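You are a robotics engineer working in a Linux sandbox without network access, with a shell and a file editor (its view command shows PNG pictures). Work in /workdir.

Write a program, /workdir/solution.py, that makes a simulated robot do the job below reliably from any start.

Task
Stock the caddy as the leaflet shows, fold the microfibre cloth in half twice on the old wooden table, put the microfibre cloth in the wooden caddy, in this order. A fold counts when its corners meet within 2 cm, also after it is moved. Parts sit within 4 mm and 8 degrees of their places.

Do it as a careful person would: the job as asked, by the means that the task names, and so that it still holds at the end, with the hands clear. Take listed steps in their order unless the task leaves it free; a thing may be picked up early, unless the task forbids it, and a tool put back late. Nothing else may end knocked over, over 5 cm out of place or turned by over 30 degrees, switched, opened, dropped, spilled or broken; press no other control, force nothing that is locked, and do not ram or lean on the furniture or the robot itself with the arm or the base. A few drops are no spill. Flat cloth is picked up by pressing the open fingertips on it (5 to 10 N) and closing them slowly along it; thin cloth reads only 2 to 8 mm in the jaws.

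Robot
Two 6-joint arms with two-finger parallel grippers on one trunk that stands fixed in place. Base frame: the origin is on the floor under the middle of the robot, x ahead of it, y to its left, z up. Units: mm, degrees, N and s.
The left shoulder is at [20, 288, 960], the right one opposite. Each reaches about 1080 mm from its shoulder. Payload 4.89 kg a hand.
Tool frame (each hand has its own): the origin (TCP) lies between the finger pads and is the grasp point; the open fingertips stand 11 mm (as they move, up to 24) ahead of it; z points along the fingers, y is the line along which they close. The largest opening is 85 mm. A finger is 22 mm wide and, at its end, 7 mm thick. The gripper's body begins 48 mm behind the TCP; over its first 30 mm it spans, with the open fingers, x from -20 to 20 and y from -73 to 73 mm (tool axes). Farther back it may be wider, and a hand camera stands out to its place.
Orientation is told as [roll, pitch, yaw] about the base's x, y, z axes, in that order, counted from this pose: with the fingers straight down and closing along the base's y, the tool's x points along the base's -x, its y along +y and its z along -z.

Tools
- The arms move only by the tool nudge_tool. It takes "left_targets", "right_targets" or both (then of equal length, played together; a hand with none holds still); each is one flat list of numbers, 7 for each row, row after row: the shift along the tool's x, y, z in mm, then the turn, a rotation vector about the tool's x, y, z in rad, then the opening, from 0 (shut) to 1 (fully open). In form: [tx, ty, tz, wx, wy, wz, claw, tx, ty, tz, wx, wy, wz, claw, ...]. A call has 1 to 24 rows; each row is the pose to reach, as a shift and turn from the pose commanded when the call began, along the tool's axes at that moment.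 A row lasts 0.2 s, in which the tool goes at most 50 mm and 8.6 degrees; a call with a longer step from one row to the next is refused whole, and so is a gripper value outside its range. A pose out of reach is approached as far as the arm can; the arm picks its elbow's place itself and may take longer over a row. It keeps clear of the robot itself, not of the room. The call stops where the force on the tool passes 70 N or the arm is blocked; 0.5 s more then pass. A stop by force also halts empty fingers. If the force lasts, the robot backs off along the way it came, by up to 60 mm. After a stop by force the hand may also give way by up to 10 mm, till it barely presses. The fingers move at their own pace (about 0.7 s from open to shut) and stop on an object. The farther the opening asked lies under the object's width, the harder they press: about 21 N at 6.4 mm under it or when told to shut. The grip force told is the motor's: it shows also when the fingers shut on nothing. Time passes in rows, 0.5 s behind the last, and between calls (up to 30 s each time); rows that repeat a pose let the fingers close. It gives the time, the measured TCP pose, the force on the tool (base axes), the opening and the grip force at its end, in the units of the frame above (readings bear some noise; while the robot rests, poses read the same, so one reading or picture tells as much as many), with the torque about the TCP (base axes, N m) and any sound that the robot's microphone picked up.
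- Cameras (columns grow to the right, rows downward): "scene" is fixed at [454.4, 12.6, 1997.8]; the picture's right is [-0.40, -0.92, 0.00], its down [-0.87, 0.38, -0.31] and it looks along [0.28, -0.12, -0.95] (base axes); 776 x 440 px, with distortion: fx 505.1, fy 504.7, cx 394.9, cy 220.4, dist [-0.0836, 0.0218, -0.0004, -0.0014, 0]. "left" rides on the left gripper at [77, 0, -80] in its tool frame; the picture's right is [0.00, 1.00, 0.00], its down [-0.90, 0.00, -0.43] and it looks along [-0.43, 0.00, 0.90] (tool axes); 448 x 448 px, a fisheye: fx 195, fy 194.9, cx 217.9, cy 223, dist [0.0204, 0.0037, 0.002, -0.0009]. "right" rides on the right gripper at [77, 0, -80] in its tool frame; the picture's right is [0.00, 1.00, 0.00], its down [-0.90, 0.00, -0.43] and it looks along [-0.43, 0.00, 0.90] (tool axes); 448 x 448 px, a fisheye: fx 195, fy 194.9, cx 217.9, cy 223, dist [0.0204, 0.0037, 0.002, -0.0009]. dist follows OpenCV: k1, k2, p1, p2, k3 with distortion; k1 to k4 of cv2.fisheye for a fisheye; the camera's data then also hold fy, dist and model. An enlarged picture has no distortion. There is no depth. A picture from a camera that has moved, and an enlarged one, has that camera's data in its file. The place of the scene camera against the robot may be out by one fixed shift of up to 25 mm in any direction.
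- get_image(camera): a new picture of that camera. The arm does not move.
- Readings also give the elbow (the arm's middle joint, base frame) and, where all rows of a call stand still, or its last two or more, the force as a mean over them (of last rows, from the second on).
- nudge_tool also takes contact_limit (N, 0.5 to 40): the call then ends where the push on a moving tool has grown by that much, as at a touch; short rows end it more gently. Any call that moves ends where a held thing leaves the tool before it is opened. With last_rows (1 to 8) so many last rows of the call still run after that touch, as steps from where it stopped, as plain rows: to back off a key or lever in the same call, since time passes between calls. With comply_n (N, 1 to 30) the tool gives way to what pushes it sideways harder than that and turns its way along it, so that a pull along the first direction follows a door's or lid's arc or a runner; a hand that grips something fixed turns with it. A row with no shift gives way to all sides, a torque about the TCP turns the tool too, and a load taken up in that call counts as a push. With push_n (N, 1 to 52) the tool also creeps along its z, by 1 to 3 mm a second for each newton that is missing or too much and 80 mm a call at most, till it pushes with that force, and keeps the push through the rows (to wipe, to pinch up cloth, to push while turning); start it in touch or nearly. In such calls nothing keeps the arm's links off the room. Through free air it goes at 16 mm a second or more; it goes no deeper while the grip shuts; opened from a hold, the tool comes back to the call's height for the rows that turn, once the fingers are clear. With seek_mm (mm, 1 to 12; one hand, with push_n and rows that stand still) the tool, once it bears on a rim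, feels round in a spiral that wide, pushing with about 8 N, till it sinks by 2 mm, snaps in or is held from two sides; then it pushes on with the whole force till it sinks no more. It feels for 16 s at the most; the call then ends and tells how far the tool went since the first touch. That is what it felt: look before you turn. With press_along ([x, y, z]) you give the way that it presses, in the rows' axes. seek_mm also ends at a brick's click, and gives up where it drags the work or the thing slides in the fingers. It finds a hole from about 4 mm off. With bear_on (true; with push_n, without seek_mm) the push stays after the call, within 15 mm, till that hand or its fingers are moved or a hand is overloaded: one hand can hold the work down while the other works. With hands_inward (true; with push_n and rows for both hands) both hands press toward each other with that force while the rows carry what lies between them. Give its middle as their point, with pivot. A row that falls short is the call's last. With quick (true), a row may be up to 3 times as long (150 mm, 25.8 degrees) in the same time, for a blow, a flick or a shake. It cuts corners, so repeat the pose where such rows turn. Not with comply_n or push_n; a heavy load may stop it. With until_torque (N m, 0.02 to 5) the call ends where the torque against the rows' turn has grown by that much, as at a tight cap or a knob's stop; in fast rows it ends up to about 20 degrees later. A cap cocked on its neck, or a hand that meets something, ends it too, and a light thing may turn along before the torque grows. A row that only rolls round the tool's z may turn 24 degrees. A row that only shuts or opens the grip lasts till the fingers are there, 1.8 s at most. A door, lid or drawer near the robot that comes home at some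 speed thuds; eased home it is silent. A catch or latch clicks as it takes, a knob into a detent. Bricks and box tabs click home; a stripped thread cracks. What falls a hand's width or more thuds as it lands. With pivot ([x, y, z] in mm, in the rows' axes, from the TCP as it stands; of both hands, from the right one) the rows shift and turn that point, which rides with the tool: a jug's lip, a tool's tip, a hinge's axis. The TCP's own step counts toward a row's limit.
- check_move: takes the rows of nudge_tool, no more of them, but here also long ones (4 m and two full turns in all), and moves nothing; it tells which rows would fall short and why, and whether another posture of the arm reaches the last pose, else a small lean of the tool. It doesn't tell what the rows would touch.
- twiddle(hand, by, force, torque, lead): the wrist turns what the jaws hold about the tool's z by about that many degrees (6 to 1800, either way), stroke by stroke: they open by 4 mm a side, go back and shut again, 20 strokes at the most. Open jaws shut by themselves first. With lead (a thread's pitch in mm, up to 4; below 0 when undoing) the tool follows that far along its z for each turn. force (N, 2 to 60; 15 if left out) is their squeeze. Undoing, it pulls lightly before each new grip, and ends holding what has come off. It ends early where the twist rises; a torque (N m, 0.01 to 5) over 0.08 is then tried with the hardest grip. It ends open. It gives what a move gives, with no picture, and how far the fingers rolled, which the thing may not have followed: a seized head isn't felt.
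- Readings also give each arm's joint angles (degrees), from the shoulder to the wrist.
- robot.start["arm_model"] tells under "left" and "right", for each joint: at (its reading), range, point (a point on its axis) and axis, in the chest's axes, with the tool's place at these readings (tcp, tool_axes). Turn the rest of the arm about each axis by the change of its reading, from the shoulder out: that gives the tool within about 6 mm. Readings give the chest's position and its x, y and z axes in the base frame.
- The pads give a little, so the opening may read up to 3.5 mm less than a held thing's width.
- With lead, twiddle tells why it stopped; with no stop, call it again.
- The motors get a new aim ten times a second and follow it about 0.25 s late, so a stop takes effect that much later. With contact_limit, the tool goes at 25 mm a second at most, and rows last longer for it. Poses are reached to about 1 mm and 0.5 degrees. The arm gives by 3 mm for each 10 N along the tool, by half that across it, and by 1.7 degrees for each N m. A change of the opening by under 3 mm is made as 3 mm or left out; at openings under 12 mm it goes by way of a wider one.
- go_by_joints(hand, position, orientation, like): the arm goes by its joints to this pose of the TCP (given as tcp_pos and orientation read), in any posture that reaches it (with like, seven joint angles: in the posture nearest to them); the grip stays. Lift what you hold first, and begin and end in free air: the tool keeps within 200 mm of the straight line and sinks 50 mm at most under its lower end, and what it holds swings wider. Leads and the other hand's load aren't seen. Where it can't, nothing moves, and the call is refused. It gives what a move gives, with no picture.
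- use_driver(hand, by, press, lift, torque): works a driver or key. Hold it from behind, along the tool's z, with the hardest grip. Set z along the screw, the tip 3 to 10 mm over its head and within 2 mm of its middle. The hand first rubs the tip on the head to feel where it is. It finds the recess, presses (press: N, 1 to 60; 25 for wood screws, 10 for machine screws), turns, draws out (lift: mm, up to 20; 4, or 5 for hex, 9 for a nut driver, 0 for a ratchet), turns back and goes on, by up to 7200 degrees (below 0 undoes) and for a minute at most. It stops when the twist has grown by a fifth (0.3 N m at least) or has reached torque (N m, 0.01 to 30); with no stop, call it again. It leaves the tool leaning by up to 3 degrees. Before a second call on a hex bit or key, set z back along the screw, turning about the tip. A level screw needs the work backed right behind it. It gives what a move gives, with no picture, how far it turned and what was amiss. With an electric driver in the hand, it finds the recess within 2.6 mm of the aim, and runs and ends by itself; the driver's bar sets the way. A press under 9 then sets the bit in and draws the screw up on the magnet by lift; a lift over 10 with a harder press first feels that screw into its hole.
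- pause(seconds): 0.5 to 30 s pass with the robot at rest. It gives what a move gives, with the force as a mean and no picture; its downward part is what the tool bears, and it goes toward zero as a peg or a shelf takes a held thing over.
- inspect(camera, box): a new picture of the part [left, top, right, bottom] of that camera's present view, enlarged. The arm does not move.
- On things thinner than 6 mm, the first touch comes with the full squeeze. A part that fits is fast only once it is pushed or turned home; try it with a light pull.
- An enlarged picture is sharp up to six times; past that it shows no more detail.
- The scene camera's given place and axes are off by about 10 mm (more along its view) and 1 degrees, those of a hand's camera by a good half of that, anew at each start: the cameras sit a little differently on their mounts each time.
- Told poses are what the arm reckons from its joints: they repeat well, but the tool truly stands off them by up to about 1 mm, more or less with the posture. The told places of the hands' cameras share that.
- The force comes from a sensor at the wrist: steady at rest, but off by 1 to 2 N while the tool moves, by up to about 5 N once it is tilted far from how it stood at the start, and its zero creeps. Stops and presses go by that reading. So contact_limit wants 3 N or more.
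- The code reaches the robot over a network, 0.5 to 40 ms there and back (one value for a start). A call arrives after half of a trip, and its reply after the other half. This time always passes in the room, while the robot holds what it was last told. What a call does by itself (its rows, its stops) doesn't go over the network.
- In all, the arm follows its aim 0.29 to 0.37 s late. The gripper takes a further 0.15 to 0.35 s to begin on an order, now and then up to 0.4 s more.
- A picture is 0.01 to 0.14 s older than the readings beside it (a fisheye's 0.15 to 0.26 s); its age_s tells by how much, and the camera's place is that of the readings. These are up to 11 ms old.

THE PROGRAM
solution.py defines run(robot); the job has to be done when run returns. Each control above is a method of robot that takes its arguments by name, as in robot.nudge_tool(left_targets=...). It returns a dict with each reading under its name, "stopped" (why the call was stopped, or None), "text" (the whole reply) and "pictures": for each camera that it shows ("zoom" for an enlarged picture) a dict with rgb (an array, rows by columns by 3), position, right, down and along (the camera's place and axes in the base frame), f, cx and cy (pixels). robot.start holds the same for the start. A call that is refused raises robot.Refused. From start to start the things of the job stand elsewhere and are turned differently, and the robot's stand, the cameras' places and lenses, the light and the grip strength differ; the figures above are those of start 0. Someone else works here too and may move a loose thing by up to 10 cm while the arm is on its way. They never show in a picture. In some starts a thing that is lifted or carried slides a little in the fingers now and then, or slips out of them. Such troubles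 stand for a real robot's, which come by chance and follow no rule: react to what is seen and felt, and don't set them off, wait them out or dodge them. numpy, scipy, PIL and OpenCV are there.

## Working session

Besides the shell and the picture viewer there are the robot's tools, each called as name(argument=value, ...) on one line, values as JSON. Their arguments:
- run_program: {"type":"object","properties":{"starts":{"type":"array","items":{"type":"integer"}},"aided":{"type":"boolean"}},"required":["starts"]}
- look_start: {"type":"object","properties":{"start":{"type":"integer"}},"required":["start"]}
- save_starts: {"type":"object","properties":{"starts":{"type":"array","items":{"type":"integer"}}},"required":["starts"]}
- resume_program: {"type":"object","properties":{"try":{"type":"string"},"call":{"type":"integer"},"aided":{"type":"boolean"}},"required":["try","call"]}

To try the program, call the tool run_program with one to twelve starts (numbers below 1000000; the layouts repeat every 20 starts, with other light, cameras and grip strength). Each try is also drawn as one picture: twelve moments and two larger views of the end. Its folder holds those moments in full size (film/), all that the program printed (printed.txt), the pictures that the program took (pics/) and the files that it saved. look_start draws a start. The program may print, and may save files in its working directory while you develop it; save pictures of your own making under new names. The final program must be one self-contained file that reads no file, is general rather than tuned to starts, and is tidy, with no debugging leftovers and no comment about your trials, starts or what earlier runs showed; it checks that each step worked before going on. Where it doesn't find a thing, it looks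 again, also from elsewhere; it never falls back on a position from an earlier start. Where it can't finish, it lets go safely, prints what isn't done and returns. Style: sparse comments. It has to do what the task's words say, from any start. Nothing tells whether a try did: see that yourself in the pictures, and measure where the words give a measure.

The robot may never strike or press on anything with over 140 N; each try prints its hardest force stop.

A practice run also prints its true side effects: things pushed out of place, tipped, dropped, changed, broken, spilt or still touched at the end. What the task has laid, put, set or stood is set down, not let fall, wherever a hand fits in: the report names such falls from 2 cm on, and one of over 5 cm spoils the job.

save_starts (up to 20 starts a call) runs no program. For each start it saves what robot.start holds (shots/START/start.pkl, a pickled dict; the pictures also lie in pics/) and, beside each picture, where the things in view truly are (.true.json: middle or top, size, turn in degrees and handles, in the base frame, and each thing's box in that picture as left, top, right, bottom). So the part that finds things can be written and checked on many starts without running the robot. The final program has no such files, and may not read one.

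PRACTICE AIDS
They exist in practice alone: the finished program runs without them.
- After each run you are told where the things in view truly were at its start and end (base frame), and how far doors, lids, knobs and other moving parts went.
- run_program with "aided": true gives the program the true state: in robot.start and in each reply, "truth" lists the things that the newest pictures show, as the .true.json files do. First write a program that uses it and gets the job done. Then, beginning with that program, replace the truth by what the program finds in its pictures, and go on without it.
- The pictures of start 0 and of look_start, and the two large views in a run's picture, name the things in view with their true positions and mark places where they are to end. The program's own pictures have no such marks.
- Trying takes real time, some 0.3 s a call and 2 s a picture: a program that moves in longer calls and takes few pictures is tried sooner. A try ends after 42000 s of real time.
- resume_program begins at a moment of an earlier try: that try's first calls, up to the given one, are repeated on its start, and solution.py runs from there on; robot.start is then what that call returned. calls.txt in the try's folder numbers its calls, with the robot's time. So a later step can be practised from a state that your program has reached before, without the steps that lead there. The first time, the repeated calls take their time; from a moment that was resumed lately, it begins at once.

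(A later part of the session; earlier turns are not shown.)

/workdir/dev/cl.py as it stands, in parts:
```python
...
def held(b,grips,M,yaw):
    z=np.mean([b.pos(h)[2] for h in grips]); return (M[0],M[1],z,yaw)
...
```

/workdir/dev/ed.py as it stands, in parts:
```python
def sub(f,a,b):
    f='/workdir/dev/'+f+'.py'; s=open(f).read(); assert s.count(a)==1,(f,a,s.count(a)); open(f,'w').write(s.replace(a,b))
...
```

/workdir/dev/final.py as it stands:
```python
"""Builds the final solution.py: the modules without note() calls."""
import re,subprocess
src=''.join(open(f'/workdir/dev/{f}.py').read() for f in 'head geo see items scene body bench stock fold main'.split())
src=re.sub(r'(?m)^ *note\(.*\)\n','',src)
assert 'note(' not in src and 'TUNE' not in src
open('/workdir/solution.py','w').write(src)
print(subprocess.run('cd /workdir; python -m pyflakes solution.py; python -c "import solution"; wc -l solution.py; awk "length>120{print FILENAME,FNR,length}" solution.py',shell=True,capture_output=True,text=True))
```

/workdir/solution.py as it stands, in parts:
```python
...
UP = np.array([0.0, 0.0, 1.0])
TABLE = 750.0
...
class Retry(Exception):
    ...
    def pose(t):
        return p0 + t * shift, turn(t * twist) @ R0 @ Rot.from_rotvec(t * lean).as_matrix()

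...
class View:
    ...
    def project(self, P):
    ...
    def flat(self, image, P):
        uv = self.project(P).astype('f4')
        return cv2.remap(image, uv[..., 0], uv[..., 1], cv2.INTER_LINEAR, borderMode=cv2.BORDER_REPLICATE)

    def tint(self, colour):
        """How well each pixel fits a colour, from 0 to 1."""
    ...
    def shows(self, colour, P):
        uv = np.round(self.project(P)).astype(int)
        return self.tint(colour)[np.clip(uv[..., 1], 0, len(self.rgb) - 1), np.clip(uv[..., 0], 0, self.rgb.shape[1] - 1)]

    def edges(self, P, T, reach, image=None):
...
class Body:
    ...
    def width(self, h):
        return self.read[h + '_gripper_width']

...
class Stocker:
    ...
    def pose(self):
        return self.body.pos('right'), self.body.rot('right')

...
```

```bash
cd /workdir && cat dev/fold.py dev/scene.py
```

```text
# Where each hand pinches, from the middle of the ridge that the two raise, and its turn.
IN_LINE = {'left': ([125, 0, 0], 0), 'right': ([-125, 0, 0], 0)}
ABREAST = {'left': ([0, 60, 0], -90), 'right': ([0, -60, 0], 90)}
# The cloth as it lies flat, folded once and folded twice, and how it is pinched then.
Stage = namedtuple('Stage', 'size thickness grips opening tilt')
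OPEN = Stage((318, 318), 6, IN_LINE, 0.5, 0)
STRIP = Stage((322, 158), 12, ABREAST, 0.6, 0)
PACK = Stage((162, 162), 19, ABREAST, 0.6, 12)
STAGES = OPEN, STRIP, PACK


def hand_poses(grips, p, yaw, tilt=0):
    S = turn(yaw) @ turn(tilt, [0, 1, 0])
    return {h: (p + S @ offset, S @ tool(twist)) for h, (offset, twist) in grips.items()}


def ridge(cloth, stage):
    """The middle and the turn of the line to pinch. The offsets allow for the layers' sliding as they are laid.
    The twice folded cloth is taken round its spine, with the far fingers lower so that they catch the bottom layer."""
    near_left, _, far_right, far_left = cloth.corners
    if stage is OPEN:
        p, yaw = cloth.middle + cloth.frame @ [0, -4.5, 0], cloth.yaw + 0.5
    elif stage is STRIP:
        yaw = heading(far_left - near_left) + 0.3
        p = cloth.middle + turn(yaw) @ [-10, -3, 0]
    else:
        yaw = heading(far_left - far_right) - 90
        p = (far_left + far_right) / 2 + turn(yaw) @ [-22, 0, 0]
    back = turn(yaw) @ turn(stage.tilt, [0, 1, 0]) @ UP
    return at(p, TABLE + stage.thickness + 1) + tips(85 * stage.opening) * back, yaw


class Folder:
    """Folds the cloth and lays it in the caddy, with both hands. Lifted by a line across it, the cloth hangs
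    in two halves, which stay together as it is drawn down to one side."""

    def __init__(self, bench):
        self.bench, self.body = bench, bench.body
        self.near = self.grips = self.seen = None

    def wall(self):
        """How far the caddy reaches to the left."""
        return self.bench.caddy.cloud()[:, 1].max()

    def find(self):
        """The cloth as it lies, seen whole from above, and its stage."""
        bench, body = self.bench, self.body
        if self.near is None:
            self.near = bench.caddy.top + [0, 300, 0]
        for dx, dy, yaw in ((0, 0, 0), (0, 0, 0), (0, 0, 30), (0, 150, 0), (60, -200, -30), (-60, -400, 0), (0, 0, 0)):
            target, R = at(self.near, TABLE) + [dx, dy, 0], tool(yaw)
            body.go({'right': (*leaned('right', target + 415 * UP - R @ body.lens['position'], R, target), 1)}, hold=2)
            view = body.look()
            bench.follow_caddy(view)
            outline, plain = find_cloth(view, target, bench.things())
            if outline is not None:
                cloth = Patch(outline)
                note('cloth', plain, cloth.middle, cloth.yaw, cloth.sides, cloth.area / cloth.size.prod(), cloth=cloth)
                self.near = cloth.middle
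                if plain > 0.97 and apart(cloth.middle, target) < 60:
                    stage = min(STAGES, key=lambda s: np.abs(cloth.size - s.size).max())
                    if np.abs(cloth.size - stage.size).max() > 30 or cloth.area < 0.85 * cloth.size.prod():
                        raise Failed('the cloth does not lie as it should')
                    return cloth, stage
        raise Failed('the cloth is nowhere to be seen whole')

    def in_place(self, cloth, stage):
        """Tells whether a new picture shows the cloth's outline where it was."""
        view, things = self.body.look(), [self.body.left_hand(), self.bench.caddy, *self.bench.things()]
        rim = cloth.outline[::6] * [1, 1, 0]
        out = unit(rim - at(cloth.middle, 0))
        inner, outer = (np.array([rim + d * out + z * UP for z in (TABLE, TABLE + stage.thickness + 6)]) for d in (-5, 7))
        seen = (view.sees(inner, things) & view.sees(outer, things)).all(0)
        agrees = (view.shows('blue', inner).max(0) > 0.5) & (view.shows('blue', outer).min(0) < 0.5)
        note('in place', seen.sum(), agrees[seen].mean())
        return agrees[seen].sum() >= 0.7 * seen.sum()

    def drag(self, cloth, stage, shift):
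        """Slides the cloth by the fingertips of one hand, set near its leading edge."""
        body, rim = self.body, cloth.outline - cloth.middle
        p = at(cloth.middle + 0.7 * rim[(unit(rim) @ unit(shift)).argmax()], TABLE + stage.thickness + tips(60) + 1)
        hand = max(HANDS, key=lambda h: posture(h, p, tool())[0])
        R = tool((heading(shift) + 90) % 180 - 90)
        note('drag', hand, p, shift)
        if hand == 'left':
            body.go({'right': (body.pos('right') - [0, 300, 0],)})
        body.go({hand: (*leaned(hand, at(p, 950), R), 0.7)}, {hand: (p + 30 * UP, R)})
        body.go({hand: (p,)}, contact_limit=8)
        body.still({hand: [0.7] * 3}, push_n=5)
        body.go({hand: (body.pos(hand) + shift,)}, step=8, push_n=5)
        body.go({hand: leaned(hand, at(body.pos(hand), 950), R)})
        body.go({'left': PARK})
        self.near = cloth.middle + shift

    def take(self, cloth, stage):
        """Pinches the cloth with both hands; returns the middle and the turn of the ridge."""
        body, (p, yaw) = self.body, ridge(cloth, stage)
        poses = hand_poses(stage.grips, p, yaw, stage.tilt)
        inward = at([self.bench.edge + 165, max(160, self.wall() + stage.size[1] / 2 + 65)] - p[:2], 0)
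        for share in np.linspace(0, 1, 11):
            if all(reachable(h, q + share * inward + 40 * UP, R, 20 if share else 5) for h, (q, R) in poses.items()):
                break
        if share:
            self.drag(cloth, stage, share * inward)
            raise Retry('the cloth lay out of reach')
        for h in ('right', 'left'):
            q, R = poses[h]
            body.go({h: (*leaned(h, at(q, 980) + OUTWARD[h], R), stage.opening)})
        self.grips = stage.grips
        body.go({h: leaned(h, at(q, 900), R) for h, (q, R) in poses.items()},
                {h: (q + 30 * UP, R) for h, (q, R) in poses.items()})
        body.go(poses, hold=1, contact_limit=15)
        if not self.in_place(cloth, stage):
            raise Retry('the cloth was moved')
        self.pinch(stage.opening)
        return p, yaw

    def pinch(self, opening):
        """Presses the fingertips on the cloth and closes them slowly along it."""
        body, rows = self.body, [opening] * 3 + list(np.linspace(opening, 0, 12))
        for _ in range(4):
            if not body.still({h: rows + [0] * 5 for h in HANDS}, push_n=7):
                break
            rows = list(np.arange(min(map(body.width, HANDS)) / 85, 0, -opening / 11))
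        note('pinch', *[(body.width(h), body.read[h + '_finger_force'], body.pos(h)[2].item()) for h in HANDS])
        self.check_hold()

    def check_hold(self):
        if not all(2 < self.body.width(h) < 26 for h in HANDS):
            raise Retry('the fingers do not hold the cloth')

    def carry(self, path, step):
        """Takes the ridge through places (x, y, z, turn)."""
        for *p, yaw in path:
            stop = {h: leaned(h, *pose) for h, pose in hand_poses(self.grips, np.array(p), yaw).items()}
            for _ in range(3):
                stopped = self.body.go(stop, step=step)
                self.check_hold()
                if not stopped:
                    break
            self.near = np.array(p)

    def let_go(self):
        body, self.grips = self.body, None
        body.still({h: [max(claw, body.claw[h]) for claw in (0.1, 0.2, 0.3, 0.4, 0.4, 0.4)] for h in HANDS})
        body.go({h: leaned(h, at(body.pos(h), 920), body.rot(h)) for h in HANDS}, step=25)
        body.go({h: leaned(h, at(body.pos(h), 980) + OUTWARD[h], body.rot(h)) for h in HANDS})
        body.go({'left': PARK})

    def set_down(self):
        """Lays what still hangs from the hands on the table, and lets go."""
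        body = self.body
        if self.grips:
            p = (body.pos('left') + body.pos('right')) / 2
            if p[2] > 810:
                x, y = self.bench.edge + 200, self.wall() + 190
                body.go(*({h: leaned(h, *pose) for h, pose in hand_poses(self.grips, q, 0).items()}
                          for q in (at(p, 975), np.array([x - 150, y, 975]), np.array([x, y, 810]))), step=20)
                self.near = np.array([x - 80, y, TABLE])
            self.let_go()

    def fold_once(self, p, yaw):
        x = self.bench.edge + 211
        y = max(self.wall() + 70, min(100, p[1] + 10))
        self.carry([((p[0] + x) / 2, (p[1] + y) / 2, 930, yaw / 2), (x, y - 35, 932, 0)], 15)
        self.carry([(x, y + 10, 915, 0), (x, y + 150, 782, 0), (x, y + 160, 782, 0)], 18)
        self.near -= [0, 70, 0]

    def fold_again(self, p, yaw):
        """The hanging halves are drawn over the table's edge, which keeps them taut."""
        x, y = self.bench.edge, p[1]
        self.carry([(p[0] - 20, y, 940, yaw), (x - 24, y, 945, 0)], 20)
        self.carry([(x - 24, y, 850, 0), (x + 31, y, 805, 0), (x + 71, y, 797, 0), (x + 178, y, 792, 0)], 16)
        self.near -= [60, 0, 0]

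    def caddy_stays(self, caddy):
        hanging = Boxes(self.near, caddy.frame, [[[-120, -90, -190], [25, 90, 0]]])
        self.bench.follow_caddy(self.body.look(), [self.body.left_hand(), hanging])
        return np.linalg.norm((self.bench.caddy.pose - caddy.pose) * [1, 1, 2, 0]) < 10

    def stow(self, p, yaw):
        """The folded cloth hangs by its spine and is drawn over the caddy's near wall."""
        self.carry([(p[0] - 60, p[1], 945, yaw), (p[0] - 110, p[1] - 20, 975, yaw)], 20)
        for _ in range(4):
            caddy = self.bench.caddy
            x = min((self.bench.edge - 24 - caddy.top[0]) / caddy.frame[0, 0], -205)
            for leg, step in (([(x, 975)], 25), ([(x, 870), (x + 50, 830)], 18), ([(-114, 822)], 18),
                              ([(-54, 802), (-12, 798)], 12)):
                self.carry([(*caddy.point(s, 0, z), caddy.pose[2] + 1.5) for s, z in leg], step)
                if not self.caddy_stays(caddy):
                    self.carry([(*at(self.near, 975), caddy.pose[2])], 20)
                    break
            else:
                self.near = caddy.point(-55, 0, FLOOR)
                return
        raise Failed('the caddy does not keep still')

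    def bring_to(self, folds):
        """Works on the cloth till a picture shows that many folds; one more stands for its lying in the caddy."""
        trouble = 'the cloth did not stay as it was laid'
        for _ in range(7):
            if self.seen is None:
                self.seen = self.find()
            cloth, stage = self.seen
            inside = (self.bench.caddy.ground(0.85 * cloth.corners + 0.15 * cloth.middle) == FLOOR).all()
            if STAGES.index(stage) + (stage is PACK and inside) >= folds:
                return
            self.seen = None
            try:
                (self.fold_once, self.fold_again, self.stow)[STAGES.index(stage)](*self.take(cloth, stage))
                self.let_go()
            except Retry as error:
                note('RETRY', error)
                trouble = error
                self.set_down()
        raise Failed(trouble)


class Caddy:
    def __init__(self, pose):
        self.pose = np.array(pose, float)
        self.top, self.frame = caddy_frame(self.pose)

    def point(self, x, y, z):
        return at(self.top + self.frame @ [x, y, 0], z)

    def seated(self, kind):
        return Thing(kind, self.point(*kind.hole[:2], FLOOR))

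    def ground(self, P):
        """The height of the wood under the points, with the holes taken as closed."""
        x, y = np.moveaxis((P - self.top) @ self.frame, -1, 0)[:2]
        within = (x > -154) & (x < 45) & (np.abs(y) < 97)
        return np.where(within, FLOOR, np.where((np.abs(x) < 160) & (np.abs(y) < 103), RIM, TABLE))

    def blocks(self, eye, P, grow=0.0):
        hit = np.zeros(P.shape[:-1], bool)
        for z in (RIM - 1, RIM - 9, RIM - 17):
            t = (eye[2] - z) / np.maximum(eye[2] - P[..., 2:], 1)
            hit |= (P[..., 2] < z - grow) & (self.ground(eye + t * (P - eye)) > z)
        return hit

    def cloud(self):
        P = caddy_edges(())[0]
        P = np.vstack([P, P - 13 * UP, grid(np.arange(50, 160, 9), np.arange(-99, 100, 9), [0]).reshape(-1, 3)])
        return at(self.top, RIM) + P @ self.frame.T


def page(across, up):
    """Points of the leaflet's front page, from the middle of its footprint."""
    across, up = np.broadcast_arrays(np.asarray(across, float), np.asarray(up, float))
    return np.stack([96 * up - 88, 210 * across, 265 * up], -1).reshape(-1, 3)


def find_leaflet(views, near):
    """The middle and the turn of the leaflet that stands behind the caddy, and a rating."""
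    t = np.linspace(0, 1, 9)
    inner = np.vstack([page(1.9 * t - 0.95, 0.03), page(-0.965, 0.8 * t), page(0.965, 0.8 * t)])
    outer = np.vstack([page(1.9 * t - 0.95, 0.0) - [14, 0, 0], page(-1.07, 0.8 * t), page(1.07, 0.8 * t)])
    feet = near + grid(np.arange(220, 560, 8), np.arange(-160, 480, 8), [0]).reshape(-1, 3)
    best = -1.0, None, None
    for yaw in range(-27, 28, 3):
        total, count = np.zeros((2, len(feet)))
        for view in views:
            A, B = (feet[:, None] + P @ turn(yaw).T for P in (inner, outer))
            seen = view.sees(A[:, 1::3]).repeat(3, 1)
            a, b = (view.flat(view.tint('pale'), P) for P in (A, B))
            total += (seen * view.shows('white', A) * np.tanh((a - b) / 0.08)).sum(1)
            count += seen.sum(1)
        rating = total / (count + 15)
        if rating.max() > best[0]:
            best = rating.max(), feet[rating.argmax()], yaw
    return best[1], best[2], best[0]


def leaflet_cloud(foot, yaw):
    front = page(*np.meshgrid(np.linspace(-1.02, 1.02, 36), np.linspace(0, 1, 24))) - [5, 0, 0]
    return foot + np.vstack([front, front[np.abs(front[:, 1]) > 205] * [-1, 1, 1]]) @ turn(yaw).T


def find_edge(views, caddy):
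    """The x of the table's near edge, and a rating."""
    xs = np.arange(caddy.top[0] - 420, caddy.top[0] - 140)
    G = grid(xs, caddy.top[1] + np.arange(-160, 480, 8), [TABLE])[:, :, 0]
    total, count = np.zeros((2, len(xs)))
    for view in views:
        seen = view.sees(G, [caddy])
        near, far = (sum(view.flat(view.tone[..., 0], G + [s * d, 0, 0]) for d in (2, 5, 9)) / 3 for s in (-1, 1))
        total += (seen * np.tanh((far - near) / 2)).sum(1)
        count += seen.sum(1)
    rating = gaussian_filter1d(total / (count + 20), 2)
    return float(xs[rating.argmax()]), rating.max()


def find_cloth(view, near, things):
    """The cloth's outline, and the share of it that is in plain view."""
    steps = np.arange(-330, 331)
    G = grid(near[0] + steps, near[1] + steps, [TABLE + 8])[:, :, 0]
    blue = view.flat(view.tone[..., 2] - view.tone[..., 0], G)
    seen = cv2.resize(view.sees(G[::4, ::4], things).astype('u1'), blue.shape, interpolation=cv2.INTER_NEAREST)
    sure = (view.flat(view.tint('blue'), G) > 0.7) & (seen > 0)
    if sure.sum() < 3000:
        return None, 0.0
    mask = (blue > 0.3 * np.median(blue[sure]) - 0.3) & (view.flat(cv2.dilate(view.tint('blue'), np.ones((5, 5))), G) > 0.8)
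    mask = cv2.morphologyEx(mask.astype('u1') * seen, cv2.MORPH_OPEN, np.ones((5, 5), 'u1'))
    contours = [c[:, 0] for c in cv2.findContours(mask, cv2.RETR_EXTERNAL, cv2.CHAIN_APPROX_NONE)[0]
                if cv2.contourArea(c) > 3000]
    if not contours:
        return None, 0.0
    j, i = max(contours, key=lambda c: cv2.contourArea(c) * np.exp(-np.linalg.norm(c.mean(0) - 330) / 150)).T
    return G[i, j], cv2.erode(seen, np.ones((9, 9), 'u1'), borderValue=0)[i, j].mean()


class Patch:
    """A four-cornered piece of cloth. corners: near left, near right, far right, far left."""

    def __init__(self, outline):
        points = outline[:, :2].astype('f4')
        yaw = (cv2.minAreaRect(points)[2] + 45) % 90 - 45
        ways = np.array([[-1, 1, 0], [-1, -1, 0], [1, -1, 0], [1, 1, 0]]) @ turn(yaw).T
        reach = outline @ ways.T
        self.corners = nl, nr, fr, fl = np.array([outline[r > r.max() - 2.5].mean(0) for r in reach.T])
        self.outline, self.middle = outline, self.corners.mean(0)
        self.yaw = heading(fr + fl - nr - nl)
        self.frame = turn(self.yaw)
        self.sides = np.linalg.norm(self.corners - np.roll(self.corners, -1, 0), axis=1)
        self.size = np.array([self.sides[1::2].mean(), self.sides[::2].mean()])
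        self.area = cv2.contourArea(points)
```

```bash
cd /workdir && cat dev/e14.py; tail -70 runs/025_start244/notes.txt | cut -c1-220
```

```text
LAY=[(730,-178),(698,-45),(631,-246),(668,-184),(690,-135),(678,-143),(722,-184),(748,-131),(687,-43),(632,-157),(647,-142),(634,-137),(648,-145),(654,-130),(731,-183),(641,-94),(661,-150),(696,-102),(766,-142),(762,-96)]
def spoil(s,mode):
    body,bench=s.body,s.bench; c=bench.caddy; kind=s.held.kind; t=s.carried()[0]
    foot={'A':c.point(-40,0,FLOOR+16),'B':at(t.foot,TABLE+16),'C':c.point(100,10,RIM+22),'D':c.point(-50,-100,RIM+8)}[mode]
    p,R=s.pose(); q=p+foot-t.foot
    if mode!='B':
        s.move((at(p,p[2]+135),),step=15); s.move((at(q,p[2]+135),),step=15)
        if mode=='C':
            foot=max((c.point(x,y,RIM+22) for x in range(55,155,5) for y in range(-90,95,5)),key=lambda f:min([99]+[apart(o.foot,f)-o.radius for o in bench.things()])-0.2*apart(f,c.point(100,0,0)))
            q=p+foot-t.foot; s.move((at(q,p[2]+135),))
    s.move((q,),step=12,contact_limit=5)
    if mode in 'AB':
        f=s.carried()[0].foot; p,R=s.pose()
        ang=56 if kind.hold[1]>40 else 28; pts=np.vstack([bench.obstacles(),c.cloud()]); it=s.carried()[0]
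        def good(S,d):
            q=f+S@(p-f); lie=Thing(kind,at(f,f[2]+5),d)
            return min(clearance(q,S@R,kind.hold[1]+12,pts),cdist(lie.cloud(),bench.obstacles()).min(),25)-50*(not reachable('right',q,S@R))-10*abs((S@R)[2,1])+3*d[1]
        S=max(((turn(ang,np.cross(UP,d)),d) for d in ring(16)),key=lambda a:good(*a))[0]
        s.move((f+S@(p-f),S@R),contact_limit=8)
    s.held=None; body.still({'right':[(kind.hold[1]+12)/85]*5}); body.go({'right':(body.pos('right')+60*UP,)}); body.robot.pause(seconds=2); body.look()
    tt=true_of(kind); say('SPOILED',mode,kind.name,tt['centre'],tt.get('tilt'))
    raise Retry('dropped')
def run(robot):
    robot=Spy(robot); bench=Bench(Body(robot)); s=Stocker(bench); res=[]
    try:
        bench.survey(); i=int(np.argmin([apart(l,bench.caddy.top) for l in LAY]))
        cases={KINDS[i%6].name:'A',KINDS[(i+3)%6].name:'B'}
        todo=dict(cases); pick=s.pick
        def spoilt_pick(kind):
            goal=pick(kind)
            if kind.name in todo: spoil(s,todo.pop(kind.name))
            return goal
        s.pick=spoilt_pick
        for kind in KINDS:
            try: s.stock(kind); r='ok'
            except Failed as e: r=str(e); say('FAILED',e); s.set_down()
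            if kind.name in cases or r!='ok': res.append(f'{kind.name} {cases.get(kind.name)} {r}')
    except Exception: say(traceback.format_exc()); print(traceback.format_exc()[-200:])
    print(res); dump(fix=bench.body.fix,pose=bench.caddy.pose)
141   301 locate torch 1 15 0.17 [704.1 -73.  814.8] tilt 0.00 err [14.1 24.  43.8] 88
141   301 fallen 0.28
141   301 locate torch 1 130 0.17 [711.9 -55.4 814.8] tilt 0.00 err [21.9 41.6 43.8] 88
141   301 RETRY torch it is not where it was
145   312 caddy 0.93 [ 688.4 -131.4    3.   779.5] err [-1.6  2.6  0. ]
147   315 caddy 0.74 [ 688.  -131.6    2.9  779.5] err [-2.   2.4 -0.1]
147   315 fallen 0.34
147   315 locate torch 2 450 0.34 [704.1 -66.2 771.5] tilt 90.00 err [14.1 30.8  0.5] 88
147   315 plan 16 -inf None
147   315 plan 8 -inf None
147   315 RETRY torch no grip within reach
151   329 caddy 0.90 [ 688.5 -131.2    3.1  779.5] err [-1.5  2.8  0.1]
153   332 caddy 0.72 [ 687.9 -131.6    3.   779.5] err [-2.1  2.4 -0. ]
153   332 fallen 0.34
153   332 locate torch 2 450 0.34 [703.9 -66.4 776.8] tilt 112.50 err [13.9 30.6  5.8] 88
153   332 fallen 0.10
153   332 locate brush 1 130 0.20 [ 705.4 -283.   803.5] tilt 0.00 err [0.4 5.  0.5] 0
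153   332 plan 16 -inf None
153   332 plan 8 -inf None
153   332 RETRY torch no grip within reach
157   346 caddy 0.88 [ 688.1 -131.7    3.   779.5] err [-1.9  2.3 -0. ]
159   349 caddy 0.72 [ 688.2 -131.6    2.9  779.5] err [-1.8  2.4 -0.1]
159   349 fallen 0.41
159   349 locate torch 2 450 0.41 [689.1 -95.6 771.5] tilt 90.00 err [-0.9  1.4  0.5] 88
159   349 plan 16 -inf None
159   349 plan 8 -inf None
159   349 RETRY torch no grip within reach
163   364 caddy 0.76 [ 688.3 -131.4    3.   779.5] err [-1.7  2.6  0. ]
165   367 caddy 0.75 [ 688.4 -131.6    2.9  779.5] err [-1.6  2.4 -0.1]
165   367 fallen 0.44
165   367 locate torch 2 450 0.44 [688.9 -95.3 771.5] tilt 90.00 err [-1.1  1.7  0.5] 88
165   367 plan 16 -inf None
165   367 plan 8 -inf None
165   367 RETRY torch no grip within reach
169   381 caddy 0.76 [ 688.1 -131.6    2.9  779.5] err [-1.9  2.4 -0.1]
171   385 caddy 0.75 [ 688.2 -131.5    2.9  779.5] err [-1.8  2.5 -0.1]
171   385 fallen 0.37
171   385 locate torch 2 450 0.37 [431.  -21.  765.5] tilt 90.00 err [-259.    76.    -5.5] 88
171   385 plan 16 28.68 (0, 30)
171   385 travel 24 20 [[806, -322, 903], [693, -214, 903], [549, -70, 903], [429, 26, 905], [429, 30, 905]]
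174   402 caddy 0.83 [ 687.7 -131.4    3.   779.5] err [-2.3  2.6  0. ]
174   402 fallen 0.13
174   402 locate torch 1 15 0.10 [448.   -4.7 808.8] tilt 0.00 err [-242.    92.3   37.8] 88
174   402 fallen 0.18
174   402 locate torch 1 130 0.12 [448.3 -50.3 808.8] tilt 0.00 err [-241.7   46.7   37.8] 88
174   402 RETRY torch it is not where it was
178   410 caddy 0.84 [ 688.4 -131.6    2.9  779.5] err [-1.6  2.4 -0.1]
180   412 caddy 0.95 [ 688.4 -131.6    3.   779.5] err [-1.6  2.4 -0. ]
180   412 fallen 0.40
180   412 locate torch 2 450 0.40 [687.8 -95.6 771.5] tilt 90.00 err [-2.2  1.4  0.5] 88
180   412 plan 16 -inf None
180   412 plan 8 -inf None
180   412 RETRY torch no grip within reach
182   422 FAILED no grip within reach
184   424 plan 16 30.44 (0, 0)
184   424 travel 24 13 [[567, -7, 901], [699, -141, 901], [704, -285, 901], [704, -285, 901]]
186   428 caddy 0.76 [ 687.7 -131.4    3.   779.5] err [-2.3  2.6 -0. ]
186   428 locate brush 1 15 0.64 [ 703.6 -284.6  803.5] tilt 0.00 err [-1.4  3.4  0.5] 0
188   430 caddy 0.74 [ 687.8 -131.3    2.9  779.5] err [-2.2  2.7 -0.1]
188   430 locate brush 1 15 0.72 [ 703.9 -284.9  803.5] tilt 0.00 err [-1.1  3.1  0.5] 0
191   438 grip 22.00 41.20 [0.2, 0.2, 0.5]
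192   438 reference 0.77 [ 0.   1.5 -0.2] [-0.6  0.4  0. ]
192   438 travel 8 36 [[704, -286, 835], [700, -266, 835], [700, -218, 865], [708, -170, 841], [708, -130, 841], [720, -86, 865], [752, -52, 865]]
195   449 caddy 0.85 [ 688.3 -131.7    3.1  779.5] err [-1.7  2.3  0.1]
196   449 held 0.78 [ 1.4 -0.   0.6] [-0.  0.  0.] [ 703.3 -177.6  828.9] tilt 0.10 err [ 1.3  1.4 -0.1] 1
196   449 travel 8 19 [[703, -178, 841], [707, -138, 841], [719, -98, 865], [753, -52, 865], [753, -52, 865]]
199   458 caddy 0.80 [ 688.5 -132.1    3.   779.5] err [-1.5  1.9 -0. ]
200   458 held 0.75 [ 1.2 -1.1  2. ] [-0.7  0.1  0. ] [752.5 -52.1 852.8] tilt 0.20 err [ 0.5  0.9 -1.2] 0
202   462 lower 20.91 [-0.3, 0.2, -0.4]
203   465 again [ 0.7 -0.2 -0.9] [1.7, -2.3, 1.9]
```

```bash
cd /workdir && tail -90 runs/025_start250/notes.txt | cut -c1-220; cat dev/spy.py; cat dev/lib.py
```

```text
139   290 plan 8 -57.03 (2, 33)
139   290 travel 24 15 [[690, -115, 902], [664, -91, 910], [664, -91, 917], [664, -76, 918]]
142   308 caddy 0.93 [ 648.2 -141.9   -3.8  780.6] err [1.2 0.1 0.2]
142   308 fallen 0.40
142   308 locate torch 1 15 0.40 [647.2 -96.1 771.5] tilt 90.00 err [3.2 1.9 0.5] 88
144   313 caddy 0.95 [ 648.3 -142.    -3.9  780.6] err [ 1.3 -0.   0.1]
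144   313 fallen 0.31
144   313 locate torch 1 15 0.31 [645.8 -98.1 771.5] tilt 90.00 err [ 1.8 -0.1  0.5] 88
146   316 RETRY torch the fingers met something
150   325 caddy 0.97 [ 648.3 -142.2   -3.9  780.6] err [ 1.3 -0.2  0.1]
152   328 caddy 0.89 [ 648.4 -141.9   -3.8  780.6] err [1.4 0.1 0.2]
152   328 fallen 0.57
152   328 locate torch 2 450 0.57 [645.4 -99.  771.5] tilt 90.00 err [ 1.4 -1.   0.5] 88
152   328 plan 16 -inf None
152   328 plan 8 -64.86 (2, 33)
152   328 travel 24 15 [[690, -115, 902], [664, -91, 910], [664, -91, 917], [664, -76, 918]]
155   346 caddy 0.93 [ 648.1 -142.    -3.8  780.6] err [1.1 0.  0.2]
155   346 fallen 0.39
155   346 locate torch 1 15 0.39 [646.7 -96.2 771.5] tilt 90.00 err [2.7 1.8 0.5] 88
157   351 caddy 0.95 [ 648.2 -142.    -3.9  780.6] err [1.2 0.  0.1]
157   351 fallen 0.27
157   351 locate torch 1 15 0.10 [663.6 -79.1 814.8] tilt 0.00 err [19.6 18.9 43.8] 88
157   351 fallen 0.27
157   351 locate torch 1 130 0.12 [683.2 -71.5 814.8] tilt 0.00 err [39.2 26.5 43.8] 88
157   351 RETRY torch it is not where it was
161   362 caddy 0.97 [ 648.6 -142.    -3.9  780.6] err [1.6 0.  0.1]
163   365 caddy 0.95 [ 648.7 -142.1   -3.8  780.6] err [ 1.7 -0.1  0.2]
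163   365 fallen 0.55
163   365 locate torch 2 450 0.55 [645.6 -98.4 771.5] tilt 90.00 err [ 1.6 -0.4  0.5] 88
163   365 plan 16 -inf None
163   365 plan 8 -inf None
163   365 RETRY torch no grip within reach
167   378 caddy 0.97 [ 648.5 -142.2   -3.9  780.6] err [ 1.5 -0.2  0.1]
169   381 caddy 0.85 [ 648.4 -141.9   -3.9  780.6] err [1.4 0.1 0.1]
169   381 fallen 0.55
169   381 locate torch 2 450 0.55 [645.6 -99.  771.5] tilt 90.00 err [ 1.6 -1.   0.5] 88
169   381 plan 16 -inf None
169   381 plan 8 -72.77 (2, 33)
169   381 travel 24 16 [[717, -153, 901], [664, -105, 909], [664, -105, 917], [664, -76, 918]]
172   399 caddy 0.93 [ 648.2 -142.    -3.8  780.6] err [1.2 0.  0.2]
172   399 fallen 0.39
172   399 locate torch 1 15 0.39 [646.6 -97.3 771.5] tilt 90.00 err [2.6 0.7 0.5] 88
174   404 caddy 0.91 [ 648.5 -141.9   -3.9  780.6] err [1.5 0.1 0.1]
174   404 fallen 0.28
174   404 locate torch 1 15 0.09 [655.6 -89.4 814.8] tilt 0.00 err [11.6  8.6 43.8] 88
174   404 fallen 0.28
174   404 locate torch 1 130 0.13 [679.3 -67.1 814.8] tilt 0.00 err [35.3 30.9 43.8] 88
174   404 RETRY torch it is not where it was
178   415 caddy 0.96 [ 648.5 -142.    -3.9  780.6] err [1.5 0.  0.1]
180   418 caddy 0.90 [ 648.2 -142.1   -3.9  780.6] err [ 1.2 -0.1  0.1]
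180   418 fallen 0.54
180   418 locate torch 2 450 0.54 [645.6 -98.4 771.5] tilt 90.00 err [ 1.6 -0.4  0.5] 88
180   418 plan 16 -inf None
180   418 plan 8 -inf None
180   418 RETRY torch no grip within reach
184   432 caddy 0.97 [ 648.5 -141.9   -3.9  780.6] err [1.5 0.1 0.1]
186   435 caddy 0.86 [ 648.5 -141.7   -3.9  780.6] err [1.5 0.3 0.1]
186   435 fallen 0.53
186   435 locate torch 2 450 0.53 [645.4 -98.6 771.5] tilt 90.00 err [ 1.4 -0.6  0.5] 88
186   435 plan 16 -inf None
186   435 plan 8 -80.92 (2, 33)
186   435 travel 24 17 [[717, -154, 901], [664, -106, 909], [664, -106, 917], [664, -75, 918]]
189   454 caddy 0.95 [ 648.4 -142.    -3.8  780.6] err [1.4 0.  0.2]
189   454 fallen 0.39
189   454 locate torch 1 15 0.39 [647.6 -96.3 771.5] tilt 90.00 err [3.6 1.7 0.5] 88
191   459 caddy 0.97 [ 648.4 -141.8   -3.9  780.6] err [1.4 0.2 0.1]
191   459 fallen 0.24
191   459 locate torch 1 15 0.12 [666.7 -72.8 814.8] tilt 0.00 err [22.7 25.2 43.8] 88
191   459 fallen 0.26
191   459 locate torch 1 130 0.09 [682.1 -69.5 814.8] tilt 0.00 err [38.1 28.5 43.8] 88
191   459 RETRY torch it is not where it was
193   465 FAILED it is not where it was
195   468 plan 16 29.32 (0, 0)
195   468 travel 24 14 [[664, -76, 921], [700, -168, 909], [700, -312, 909], [696, -336, 909]]
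197   473 caddy 0.89 [ 648.5 -142.1   -3.9  780.6] err [ 1.5 -0.1  0.1]
197   473 locate brush 1 15 0.84 [ 695.  -335.7  803.5] tilt 0.00 err [ 0.  -0.7  0.5] 0
199   474 caddy 0.88 [ 648.2 -141.6   -3.8  780.6] err [1.2 0.4 0.2]
199   474 locate brush 1 15 0.84 [ 694.9 -335.5  803.5] tilt 0.00 err [-0.1 -0.5  0.5] 0
202   481 grip 22.00 27.40 [0.0, -0.2, 0.7]
203   481 reference 0.74 [ 0.5  0.3 -2. ] [-0. -0.  0.]
203   481 travel 8 43 [[695, -335, 835], [655, -295, 835], [655, -247, 865], [655, -203, 841], [655, -163, 841], [659, -115, 841], [699, -87, 865], [722, -70, 865], [722, -70, 865]]
205   491 caddy 0.95 [ 648.7 -142.1   -3.8  780.6] err [ 1.7 -0.1  0.2]
206   491 held 0.72 [ 0.5  0.6 -0.5] [ 0. -0.  0.] [ 654.  -206.8  832.6] tilt 0.20 err [-0.  -0.8 -0.4] 0
206   491 travel 8 25 [[654, -207, 841], [654, -171, 841], [654, -123, 841], [694, -95, 865], [722, -71, 865], [722, -71, 865]]
209   501 caddy 0.84 [ 648.5 -141.7   -3.9  780.6] err [1.5 0.3 0.1]
210   501 held 0.67 [-0.6  0.5  0. ] [ 0. -0.  0.] [686.5 -95.  853.3] tilt 0.10 err [ 0.5 -1.   0.3] 0
210   501 travel 8 7 [[686, -95, 865], [722, -70, 865], [722, -70, 865]]
212   505 caddy 0.81 [ 648.3 -141.6   -3.9  780.6] err [1.3 0.4 0.1]
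213   505 held 0.77 [-0.9  0.8 -0. ] [0. 0. 0.] [722.6 -70.7 853. ] tilt 0.00 err [ 0.6 -0.7 -0. ] 0
215   509 lower 0.10 [-0.2, -0.3, 2.1]

# ---- development only ----
import pickle, time, traceback
np.set_printoptions(precision=1, suppress=True, linewidth=200)
LOG=[]; TT={}; TAG=['']; OUT=[]; CLOCK=[0]; NCALL=[0]
def say(*a):
    OUT.append(f'{NCALL[0]:3d} {CLOCK[0]:5.0f} '+' '.join(f'{x:.2f}' if isinstance(x,(float,np.floating)) else str(x) for x in a))
def true_of(kind):
    return ([t for (n,top),t in TT.items() if not top and n.endswith(kind.name)]+[None])[0]
def corners():
    t=TT.get(('microfibre cloth',False))
    if not t: return ''
    c=np.array(t['own_corners']); c=c[np.argsort(c[:,2])]; D=np.linalg.norm((c[:,None]-c[None])[...,:2],axis=2)
    return ' '.join('%d,%d,%d'%tuple(q) for q in c)+' max%d'%D.max()
def note(*a,thing=None,caddy=None,cloth=None):
    a=list(a)
    if cloth is not None: a+=['\n        seen',' '.join('%d,%d'%tuple(q[:2].round()) for q in cloth.corners),'\n        true',corners()]
    if thing is not None:
        t=true_of(thing.kind); a+=[thing.middle,'tilt',round(float(np.degrees(np.arccos(np.clip(thing.axis[2],-1,1)))),1)]
        if t: a+=['err',thing.middle-t['centre'],t['tilt']]
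    if caddy is not None:
        t=TT.get(('wooden caddy',False)); a+=[caddy]
        if t: a+=['err',caddy[:3]-[*t['centre'][:2],t['yaw']+90]]
    if LOG: LOG[-1].setdefault('notes',[]).append(list(map(str,a[:3]))); LOG[-1]['tag']=LOG[-1]['tag'] or ' '.join(map(str,a[:2]))
    say(*a)
class Spy:
    def __init__(s, robot):
        s.r=robot; s.start=robot.start; s.Refused=robot.Refused; s.last=dict(robot.start); s.note(robot.start)
    def note(s, r):
        CLOCK[0]=r.get('clock',CLOCK[0])
        for t in r.get('truth') or []:
            k=t['name'],'top' in t; old=TT.get(k); TT[k]=t
            if old and 'cloth' not in t['name'] and 'centre' in t and old['centre'][2]<812 and t['centre'][2]<812 and np.linalg.norm(np.subtract(old['centre'],t['centre']))>4: say('   TRUTH moved',t['name'],old['centre'],t['centre'],t.get('tilt'))
        if 'clock' in r and 'right_tcp_pos' in r: s.last=r
        if r.get('stopped') and 'as much as was asked' not in r['stopped']: say('   STOP', r['stopped'][:110], r.get('right_tcp_pos'))
        for k in r:
            if 'heard' in k or 'reach' in k: say('   ', k, r[k])
    def __getattr__(s, name):
        def call(**kw):
            r=getattr(s.r,name)(**kw); NCALL[0]+=1; s.note(r)
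            if name in('get_image','inspect'):
                L=s.last; o=L['right_orientation']
                LOG.append(dict(tag=TAG[0],t=L['clock'],n=NCALL[0],pic=next(iter(r['pictures'].values())),p=np.array(L['right_tcp_pos']),R=tool(o[2],o[1],o[0]),w=L['right_gripper_width'],truth=r.get('truth'),left=(L['left_tcp_pos'],L['left_orientation'])))
            return r
        return call
def dump(**kw):
    TT.update(kw); pickle.dump((LOG,TT),open('log.pkl','wb')); open('notes.txt','w').write('\n'.join(OUT)+'\n')
import sys,pickle,os,time
for f in os.environ.get('PARTS','head geo see').split():
    exec(open(f'/workdir/dev/{f}.py').read())
np.set_printoptions(precision=2, suppress=True, linewidth=200)
def load(r): return pickle.load(open(f'/workdir/runs/{r}/log.pkl','rb'))
def V(e,fix=np.zeros(6)): return View(e['pic'],fix,(e['p'],e['R'],e['w']))
def sheet(ims,cols,name='pics/m.png'):
    h=max(i.shape[0] for i in ims); w=max(i.shape[1] for i in ims)
    ims=[np.pad(i,((0,h-i.shape[0]),(0,w-i.shape[1]),(0,0))) for i in ims]
    while len(ims)%cols: ims.append(ims[0]*0)
    cv2.imwrite(name,np.vstack([np.hstack(ims[i:i+cols]) for i in range(0,len(ims),cols)])[...,::-1])
def dots(im,uv,col=(0,255,255),k=1):
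    for u in uv*k+(k-1)/2:
        if 0<=u[0]<im.shape[1]-.5 and 0<=u[1]<im.shape[0]-.5: im[int(round(u[1])),int(round(u[0]))]=col
    return im
kind=lambda n:([k for k in KINDS if k.name.split()[-1] in n]+[None])[0]
def logs(): 
    F=pickle.load(open('/workdir/dev/fix.pkl','rb'))
    for s in range(4):
        L,T=load(f'014_start{s}'); yield s,[e for e in L if e['pic'].get('model')=='fisheye'],T,F[s]
    for s in (4,5,6,7,8,9,14,19):
        L,T=load(f'016_start{s}'); yield s,L,T,T['fix']
def truths(T): return {kind(n).name:Thing(kind(n),at(t['centre'],t['foot_top_z'][0])) for k,t in T.items() if isinstance(k,tuple) for n in [k[0]] if kind(n) and 'oil can' not in n and 'green oil' not in n and t['size'][2]<125 and 'vice' not in n}
```

```bash
cd /workdir && python dev/final.py; awk 'length>120{print FNR": "$0}' solution.py; sed -n 84,170p dev/see.py; cat dev/ed.py
```

```text
CompletedProcess(args='cd /workdir; python -m pyflakes solution.py; python -c "import solution"; wc -l solution.py; awk "length>120{print FILENAME,FNR,length}" solution.py', returncode=0, stdout='1528 solution.py\nsolution.py 227 122\nsolution.py 233 123\nsolution.py 329 122\nsolution.py 425 123\nsolution.py 602 121\nsolution.py 699 123\nsolution.py 790 124\nsolution.py 1059 121\nsolution.py 1065 121\nsolution.py 1137 125\nsolution.py 1367 122\n', stderr='
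python3.13: No module named pyflakes\n')
227:         return tuple(np.clip(np.round((P - cells[0, 0])[..., :2] / cell), 0, np.array(cells.shape[:2]) - 1).astype(int).T)
233:     allowed = ((cells >= [min(low[0] - cell, max(nearest, low[0] - 150)), low[1] - 15, 0]) & (cells <= high + 120)).all(-1)
329:         return self.tint(colour)[np.clip(uv[..., 1], 0, len(self.rgb) - 1), np.clip(uv[..., 0], 0, self.rgb.shape[1] - 1)]
425:     fields = [cv2.GaussianBlur(f / energy * seen, (0, 0), 0.7) for f in ((gx * gx - gy * gy).sum(2), 2 * (gx * gy).sum(2))]
602:     groups = [(name, end, (colours == name) & (ends == end)) for name in set(colours) - {'any'} for end in (False, True)]
699:                 best = max(best, (now, rating - min(0.12, 1.2 * np.linalg.norm(now.axis - held.axis))), key=lambda b: b[1])
790:     mask = (blue > 0.3 * np.median(blue[sure]) - 0.3) & (view.flat(cv2.dilate(view.tint('blue'), np.ones((5, 5))), G) > 0.8)
1059:         if self.held and (self.body.width('right') < 0.4 * self.held.kind.hold[1] or 'left the tool' in (stopped or '')):
1065:         """Goes toward the place above a pose. A held item goes low and slowly, and only part of a long way at a time."""
1137:         for eye, yaw in (((x - 50, y, 1090), 0), ((x, y - 110, 1090), 70), ((x, y + 110, 1090), -70), ((560, -400, 1130), 0),
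1367:         inner, outer = (np.array([rim + d * out + z * UP for z in (TABLE, TABLE + stage.thickness + 6)]) for d in (-5, 7))
        """The strongest edge within reach (px) of each point, across its tangent: place, normal, strength."""
        uv = self.project(P)
        t = unit(self.project(P + 0.2 * T) - uv)
        n = t[:, ::-1] * [1, -1]
        s = np.arange(-reach - 2.5, reach + 2.6, 0.5)
        cut = 0
        for k in (-1, 0, 1):
            q = ((uv + k * t)[:, None] + n[:, None] * s[:, None]).astype('f4')
            cut = cut + cv2.remap(self.tone if image is None else image, q[..., 0], q[..., 1], cv2.INTER_CUBIC,
                                  borderMode=cv2.BORDER_REPLICATE) / 3
        g = np.linalg.norm(np.atleast_3d(gaussian_filter1d(cut, 1.5, axis=1, order=1)), axis=2)
        peaks = g * (g >= maximum_filter(g, (1, 3))) * np.exp(-0.5 * (s / reach) ** 2)
        i = np.argmax(peaks[:, 4:-4], 1) + 4
        a, b, c = (g[np.arange(len(i)), i + k] for k in (-1, 0, 1))
        off = s[i] + 0.5 * np.clip(0.5 * (a - c) / np.minimum(a - 2 * b + c, -1e-6), -1, 1)
        return uv + n * off[:, None], n, b * (b >= np.maximum(a, c))

    def contrast(self, P, T, shifts):
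        """For each shift of the points, how much of them lies on edges along their tangents, from 0 to 1."""
        step = max(1.0, 1.2 * self.f[0] / np.linalg.norm(P.mean(0) - self.eye))
        n = unit(self.project(P + 0.2 * T) - self.project(P))[:, ::-1] * [step, -step]
        uv = self.project(P + shifts[:, None])
        a, b = (cv2.remap(self.tone, *cv2.split((uv + s * n).astype('f4')), cv2.INTER_LINEAR,
                          borderMode=cv2.BORDER_REPLICATE) for s in (-1, 1))
        change = np.linalg.norm(a - b, axis=2)
        return (change / (change + 1.2)).mean(1)

    def misfit(self, P, found, normals):
        return ((self.project(P) - found) * normals).sum(1)

    def support(self, P, T, mm=0.7):
        """How well an edge bears out each point, from 0 to 1."""
        slack = max(0.8, mm * self.f[0] / np.median(np.linalg.norm(P - self.eye, axis=1)))
        found, n, strength = self.edges(P, T, 3 * slack)
        return ramp(strength, 0.04, 0.14) * ramp(np.abs(self.misfit(P, found, n)), 1.6 * slack, 0.6 * slack)


def solve(residuals, x, scale=0.7):
    """Least squares that shrugs off outliers."""
    for loss in ('soft_l1', 'cauchy'):
        x = x + least_squares(lambda d: residuals(x + d), np.zeros(len(x)), loss=loss, f_scale=scale,
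                              x_scale='jac', max_nfev=25).x
    return x


def track(view, pose, outline, place, reaches, prior=None):
    """Fits pose to the picture's edges. outline(pose) gives model points and tangents, place their frame."""
    for reach in reaches:
        P, T = outline(pose)
        if len(P) < 12:
            break
        o, R = place(pose)
        scale = view.f[0] / np.median(np.linalg.norm(o + P @ R.T - view.eye, axis=1))
        found, n, strength = view.edges(o + P @ R.T, T @ R.T, max(1.5, reach * scale))
        weight = ramp(strength, 0.03, 0.15)

        def residuals(q):
            o, R = place(q)
            return np.r_[weight * view.misfit(o + P @ R.T, found, n), prior(q) if prior else []]

        pose = solve(residuals, pose, max(0.6, 0.25 * scale))
    return pose


def caddy_frame(pose):
    return np.array([pose[0], pose[1], pose[3]]), turn(pose[2])


def caddy_edges(filled):
    """Points and tangents of the edges of the caddy's top."""
    P, T = [], []
    for kind in KINDS:
        if kind not in filled:
            x, y, r = kind.hole
            P.append([x, y, 0] + r * ring(40))
            T.append(np.cross(UP, ring(40)))
    for x0, x1, y in ((-160, 160, 103), (-154, 45, 97)):
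        corners = np.array([[x0, -y, 0], [x1, -y, 0], [x1, y, 0], [x0, y, 0]], float)
        for a, b in zip(corners, np.roll(corners, -1, 0)):
            P.append(np.linspace(a, b, int(np.linalg.norm(b - a) / 5))[1:-1])
            T.append(np.tile(unit(b - a), (len(P[-1]), 1)))
    return np.vstack(P), np.vstack(T)


def caddy_guesses(view, near, span, filled, things, height):
    """The likeliest poses (x, y, yaw, height) of the caddy within span of a point."""
    cell, pad = 2.0, 100
def sub(f,a,b):
    f='/workdir/dev/'+f+'.py'; s=open(f).read(); assert s.count(a)==1,(f,a,s.count(a)); open(f,'w').write(s.replace(a,b))
def between(f,a,b,new):
    f='/workdir/dev/'+f+'.py'; s=open(f).read(); i=s.index(a); j=s.index(b,i) if b else len(s); open(f,'w').write(s[:i]+new+s[j:])
```

```bash
cd /workdir && mkdir -p bak && cp dev/{head,geo,see,items,scene,body,bench,stock,fold,main}.py bak/ && cat > /tmp/t.py <<'EOF'
exec(open('/workdir/dev/ed.py').read())
sub('geo',"""        return tuple(np.clip(np.round((P - cells[0, 0])[..., :2] / cell), 0, np.array(cells.shape[:2]) - 1).astype(int).T)
""","""        steps = np.round((P - cells[0, 0])[..., :2] / cell).astype(int)
        return tuple(np.clip(steps, 0, np.array(cells.shape[:2]) - 1).T)
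""")
sub('geo',"""    allowed = ((cells >= [min(low[0] - cell, max(nearest, low[0] - 150)), low[1] - 15, 0]) & (cells <= high + 120)).all(-1)
""","""    corner = [min(low[0] - cell, max(nearest, low[0] - 150)), low[1] - 15, 0]
    allowed = ((cells >= corner) & (cells <= high + 120)).all(-1)
""")
sub('see',"""        uv = np.round(self.project(P)).astype(int)
        return self.tint(colour)[np.clip(uv[..., 1], 0, len(self.rgb) - 1), np.clip(uv[..., 0], 0, self.rgb.shape[1] - 1)]
""","""        uv = np.clip(np.round(self.project(P)).astype(int), 0, np.array(self.rgb.shape[1::-1]) - 1)
        return self.tint(colour)[uv[..., 1], uv[..., 0]]
""")
sub('see',"""    fields = [cv2.GaussianBlur(f / energy * seen, (0, 0), 0.7) for f in ((gx * gx - gy * gy).sum(2), 2 * (gx * gy).sum(2))]
""","""    fields = [cv2.GaussianBlur(f.sum(2) / energy * seen, (0, 0), 0.7) for f in (gx * gx - gy * gy, 2 * gx * gy)]
""")
sub('items',"""    groups = [(name, end, (colours == name) & (ends == end)) for name in set(colours) - {'any'} for end in (False, True)]
""","""    groups = [(name, end, (colours == name) & (ends == end))
              for name in set(colours) - {'any'} for end in (False, True)]
""")
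sub('items',"""                best = max(best, (now, rating - min(0.12, 1.2 * np.linalg.norm(now.axis - held.axis))), key=lambda b: b[1])
""","""                rating -= min(0.12, 1.2 * np.linalg.norm(now.axis - held.axis))
                best = max(best, (now, rating), key=lambda b: b[1])
""")
sub('scene',"""    mask = (blue > 0.3 * np.median(blue[sure]) - 0.3) & (view.flat(cv2.dilate(view.tint('blue'), np.ones((5, 5))), G) > 0.8)
""","""    mask = view.flat(cv2.dilate(view.tint('blue'), np.ones((5, 5))), G) > 0.8
    mask &= blue > 0.3 * np.median(blue[sure]) - 0.3
""")
sub('stock',"""        if self.held and (self.body.width('right') < 0.4 * self.held.kind.hold[1] or 'left the tool' in (stopped or '')):
""","""        lost = 'left the tool' in (stopped or '')
        if self.held and (lost or self.body.width('right') < 0.4 * self.held.kind.hold[1]):
""")
sub('stock',"""Goes toward the place above a pose. A held item goes low and slowly, and only part of a long way at a time.""","""Goes toward the place above a pose; with an item, low and slowly, and a part of a long way at a time.""")
sub('stock',"""        for eye, yaw in (((x - 50, y, 1090), 0), ((x, y - 110, 1090), 70), ((x, y + 110, 1090), -70), ((560, -400, 1130), 0),
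                         ((820, -380, 1120), 0), ((700, 130, 1150), 0), ((690, -150, 1170), 120)):
""","""        for eye, yaw in (((x - 50, y, 1090), 0), ((x, y - 110, 1090), 70), ((x, y + 110, 1090), -70),
                         ((560, -400, 1130), 0), ((820, -380, 1120), 0), ((700, 130, 1150), 0),
                         ((690, -150, 1170), 120)):
""")
sub('fold',"""        inner, outer = (np.array([rim + d * out + z * UP for z in (TABLE, TABLE + stage.thickness + 6)]) for d in (-5, 7))
""","""        levels = TABLE, TABLE + stage.thickness + 6
        inner, outer = (np.array([rim + d * out + z * UP for z in levels]) for d in (-5, 7))
""")
EOF
python /tmp/t.py && python dev/final.py && cat > dev/lint.py <<'EOF'
"""Unused locals / functions / imports in solution.py."""
import ast,collections
src=open('/workdir/solution.py').read(); T=ast.parse(src)
names=collections.Counter(n.id for n in ast.walk(T) if isinstance(n,ast.Name) and isinstance(n.ctx,ast.Load))
attrs=collections.Counter(n.attr for n in ast.walk(T) if isinstance(n,ast.Attribute) and isinstance(n.ctx,ast.Load))
for f in ast.walk(T):
    if isinstance(f,(ast.FunctionDef,ast.ClassDef)):
        if not names[f.name] and not attrs[f.name] and not f.name.startswith('__'): print('unused def',f.name)
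    if isinstance(f,ast.FunctionDef):
        load={n.id for n in ast.walk(f) if isinstance(n,ast.Name) and isinstance(n.ctx,ast.Load)}
        for n in ast.walk(f):
            if isinstance(n,ast.Name) and isinstance(n.ctx,ast.Store) and n.id not in load and n.id!='_': print('unused local',f.name,n.id,n.lineno)
        for a in f.args.args:
            if a.arg not in load and a.arg!='self': print('unused arg',f.name,a.arg)
    if isinstance(f,(ast.Import,ast.ImportFrom)):
        for a in f.names:
            if not names[a.asname or a.name]: print('unused import',a.name)
    if isinstance(f,ast.Attribute) and isinstance(f.ctx,ast.Store) and not attrs[f.attr]: print('unused attr',f.attr,f.lineno)
for n in T.body:
    if isinstance(n,ast.Assign):
        for t in ast.walk(n):
            if isinstance(t,ast.Name) and isinstance(t.ctx,ast.Store) and not names[t.id]: print('unused const',t.id)
EOF
python dev/lint.py
```

```text
CompletedProcess(args='cd /workdir; python -m pyflakes solution.py; python -c "import solution"; wc -l solution.py; awk "length>120{print FILENAME,FNR,length}" solution.py', returncode=0, stdout='1536 solution.py\n', stderr='
python3.13: No module named pyflakes\n')
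unused def run
```

```bash
cd /workdir && cp solution.py bak/solution_026.py
```

```text
(no output)
```

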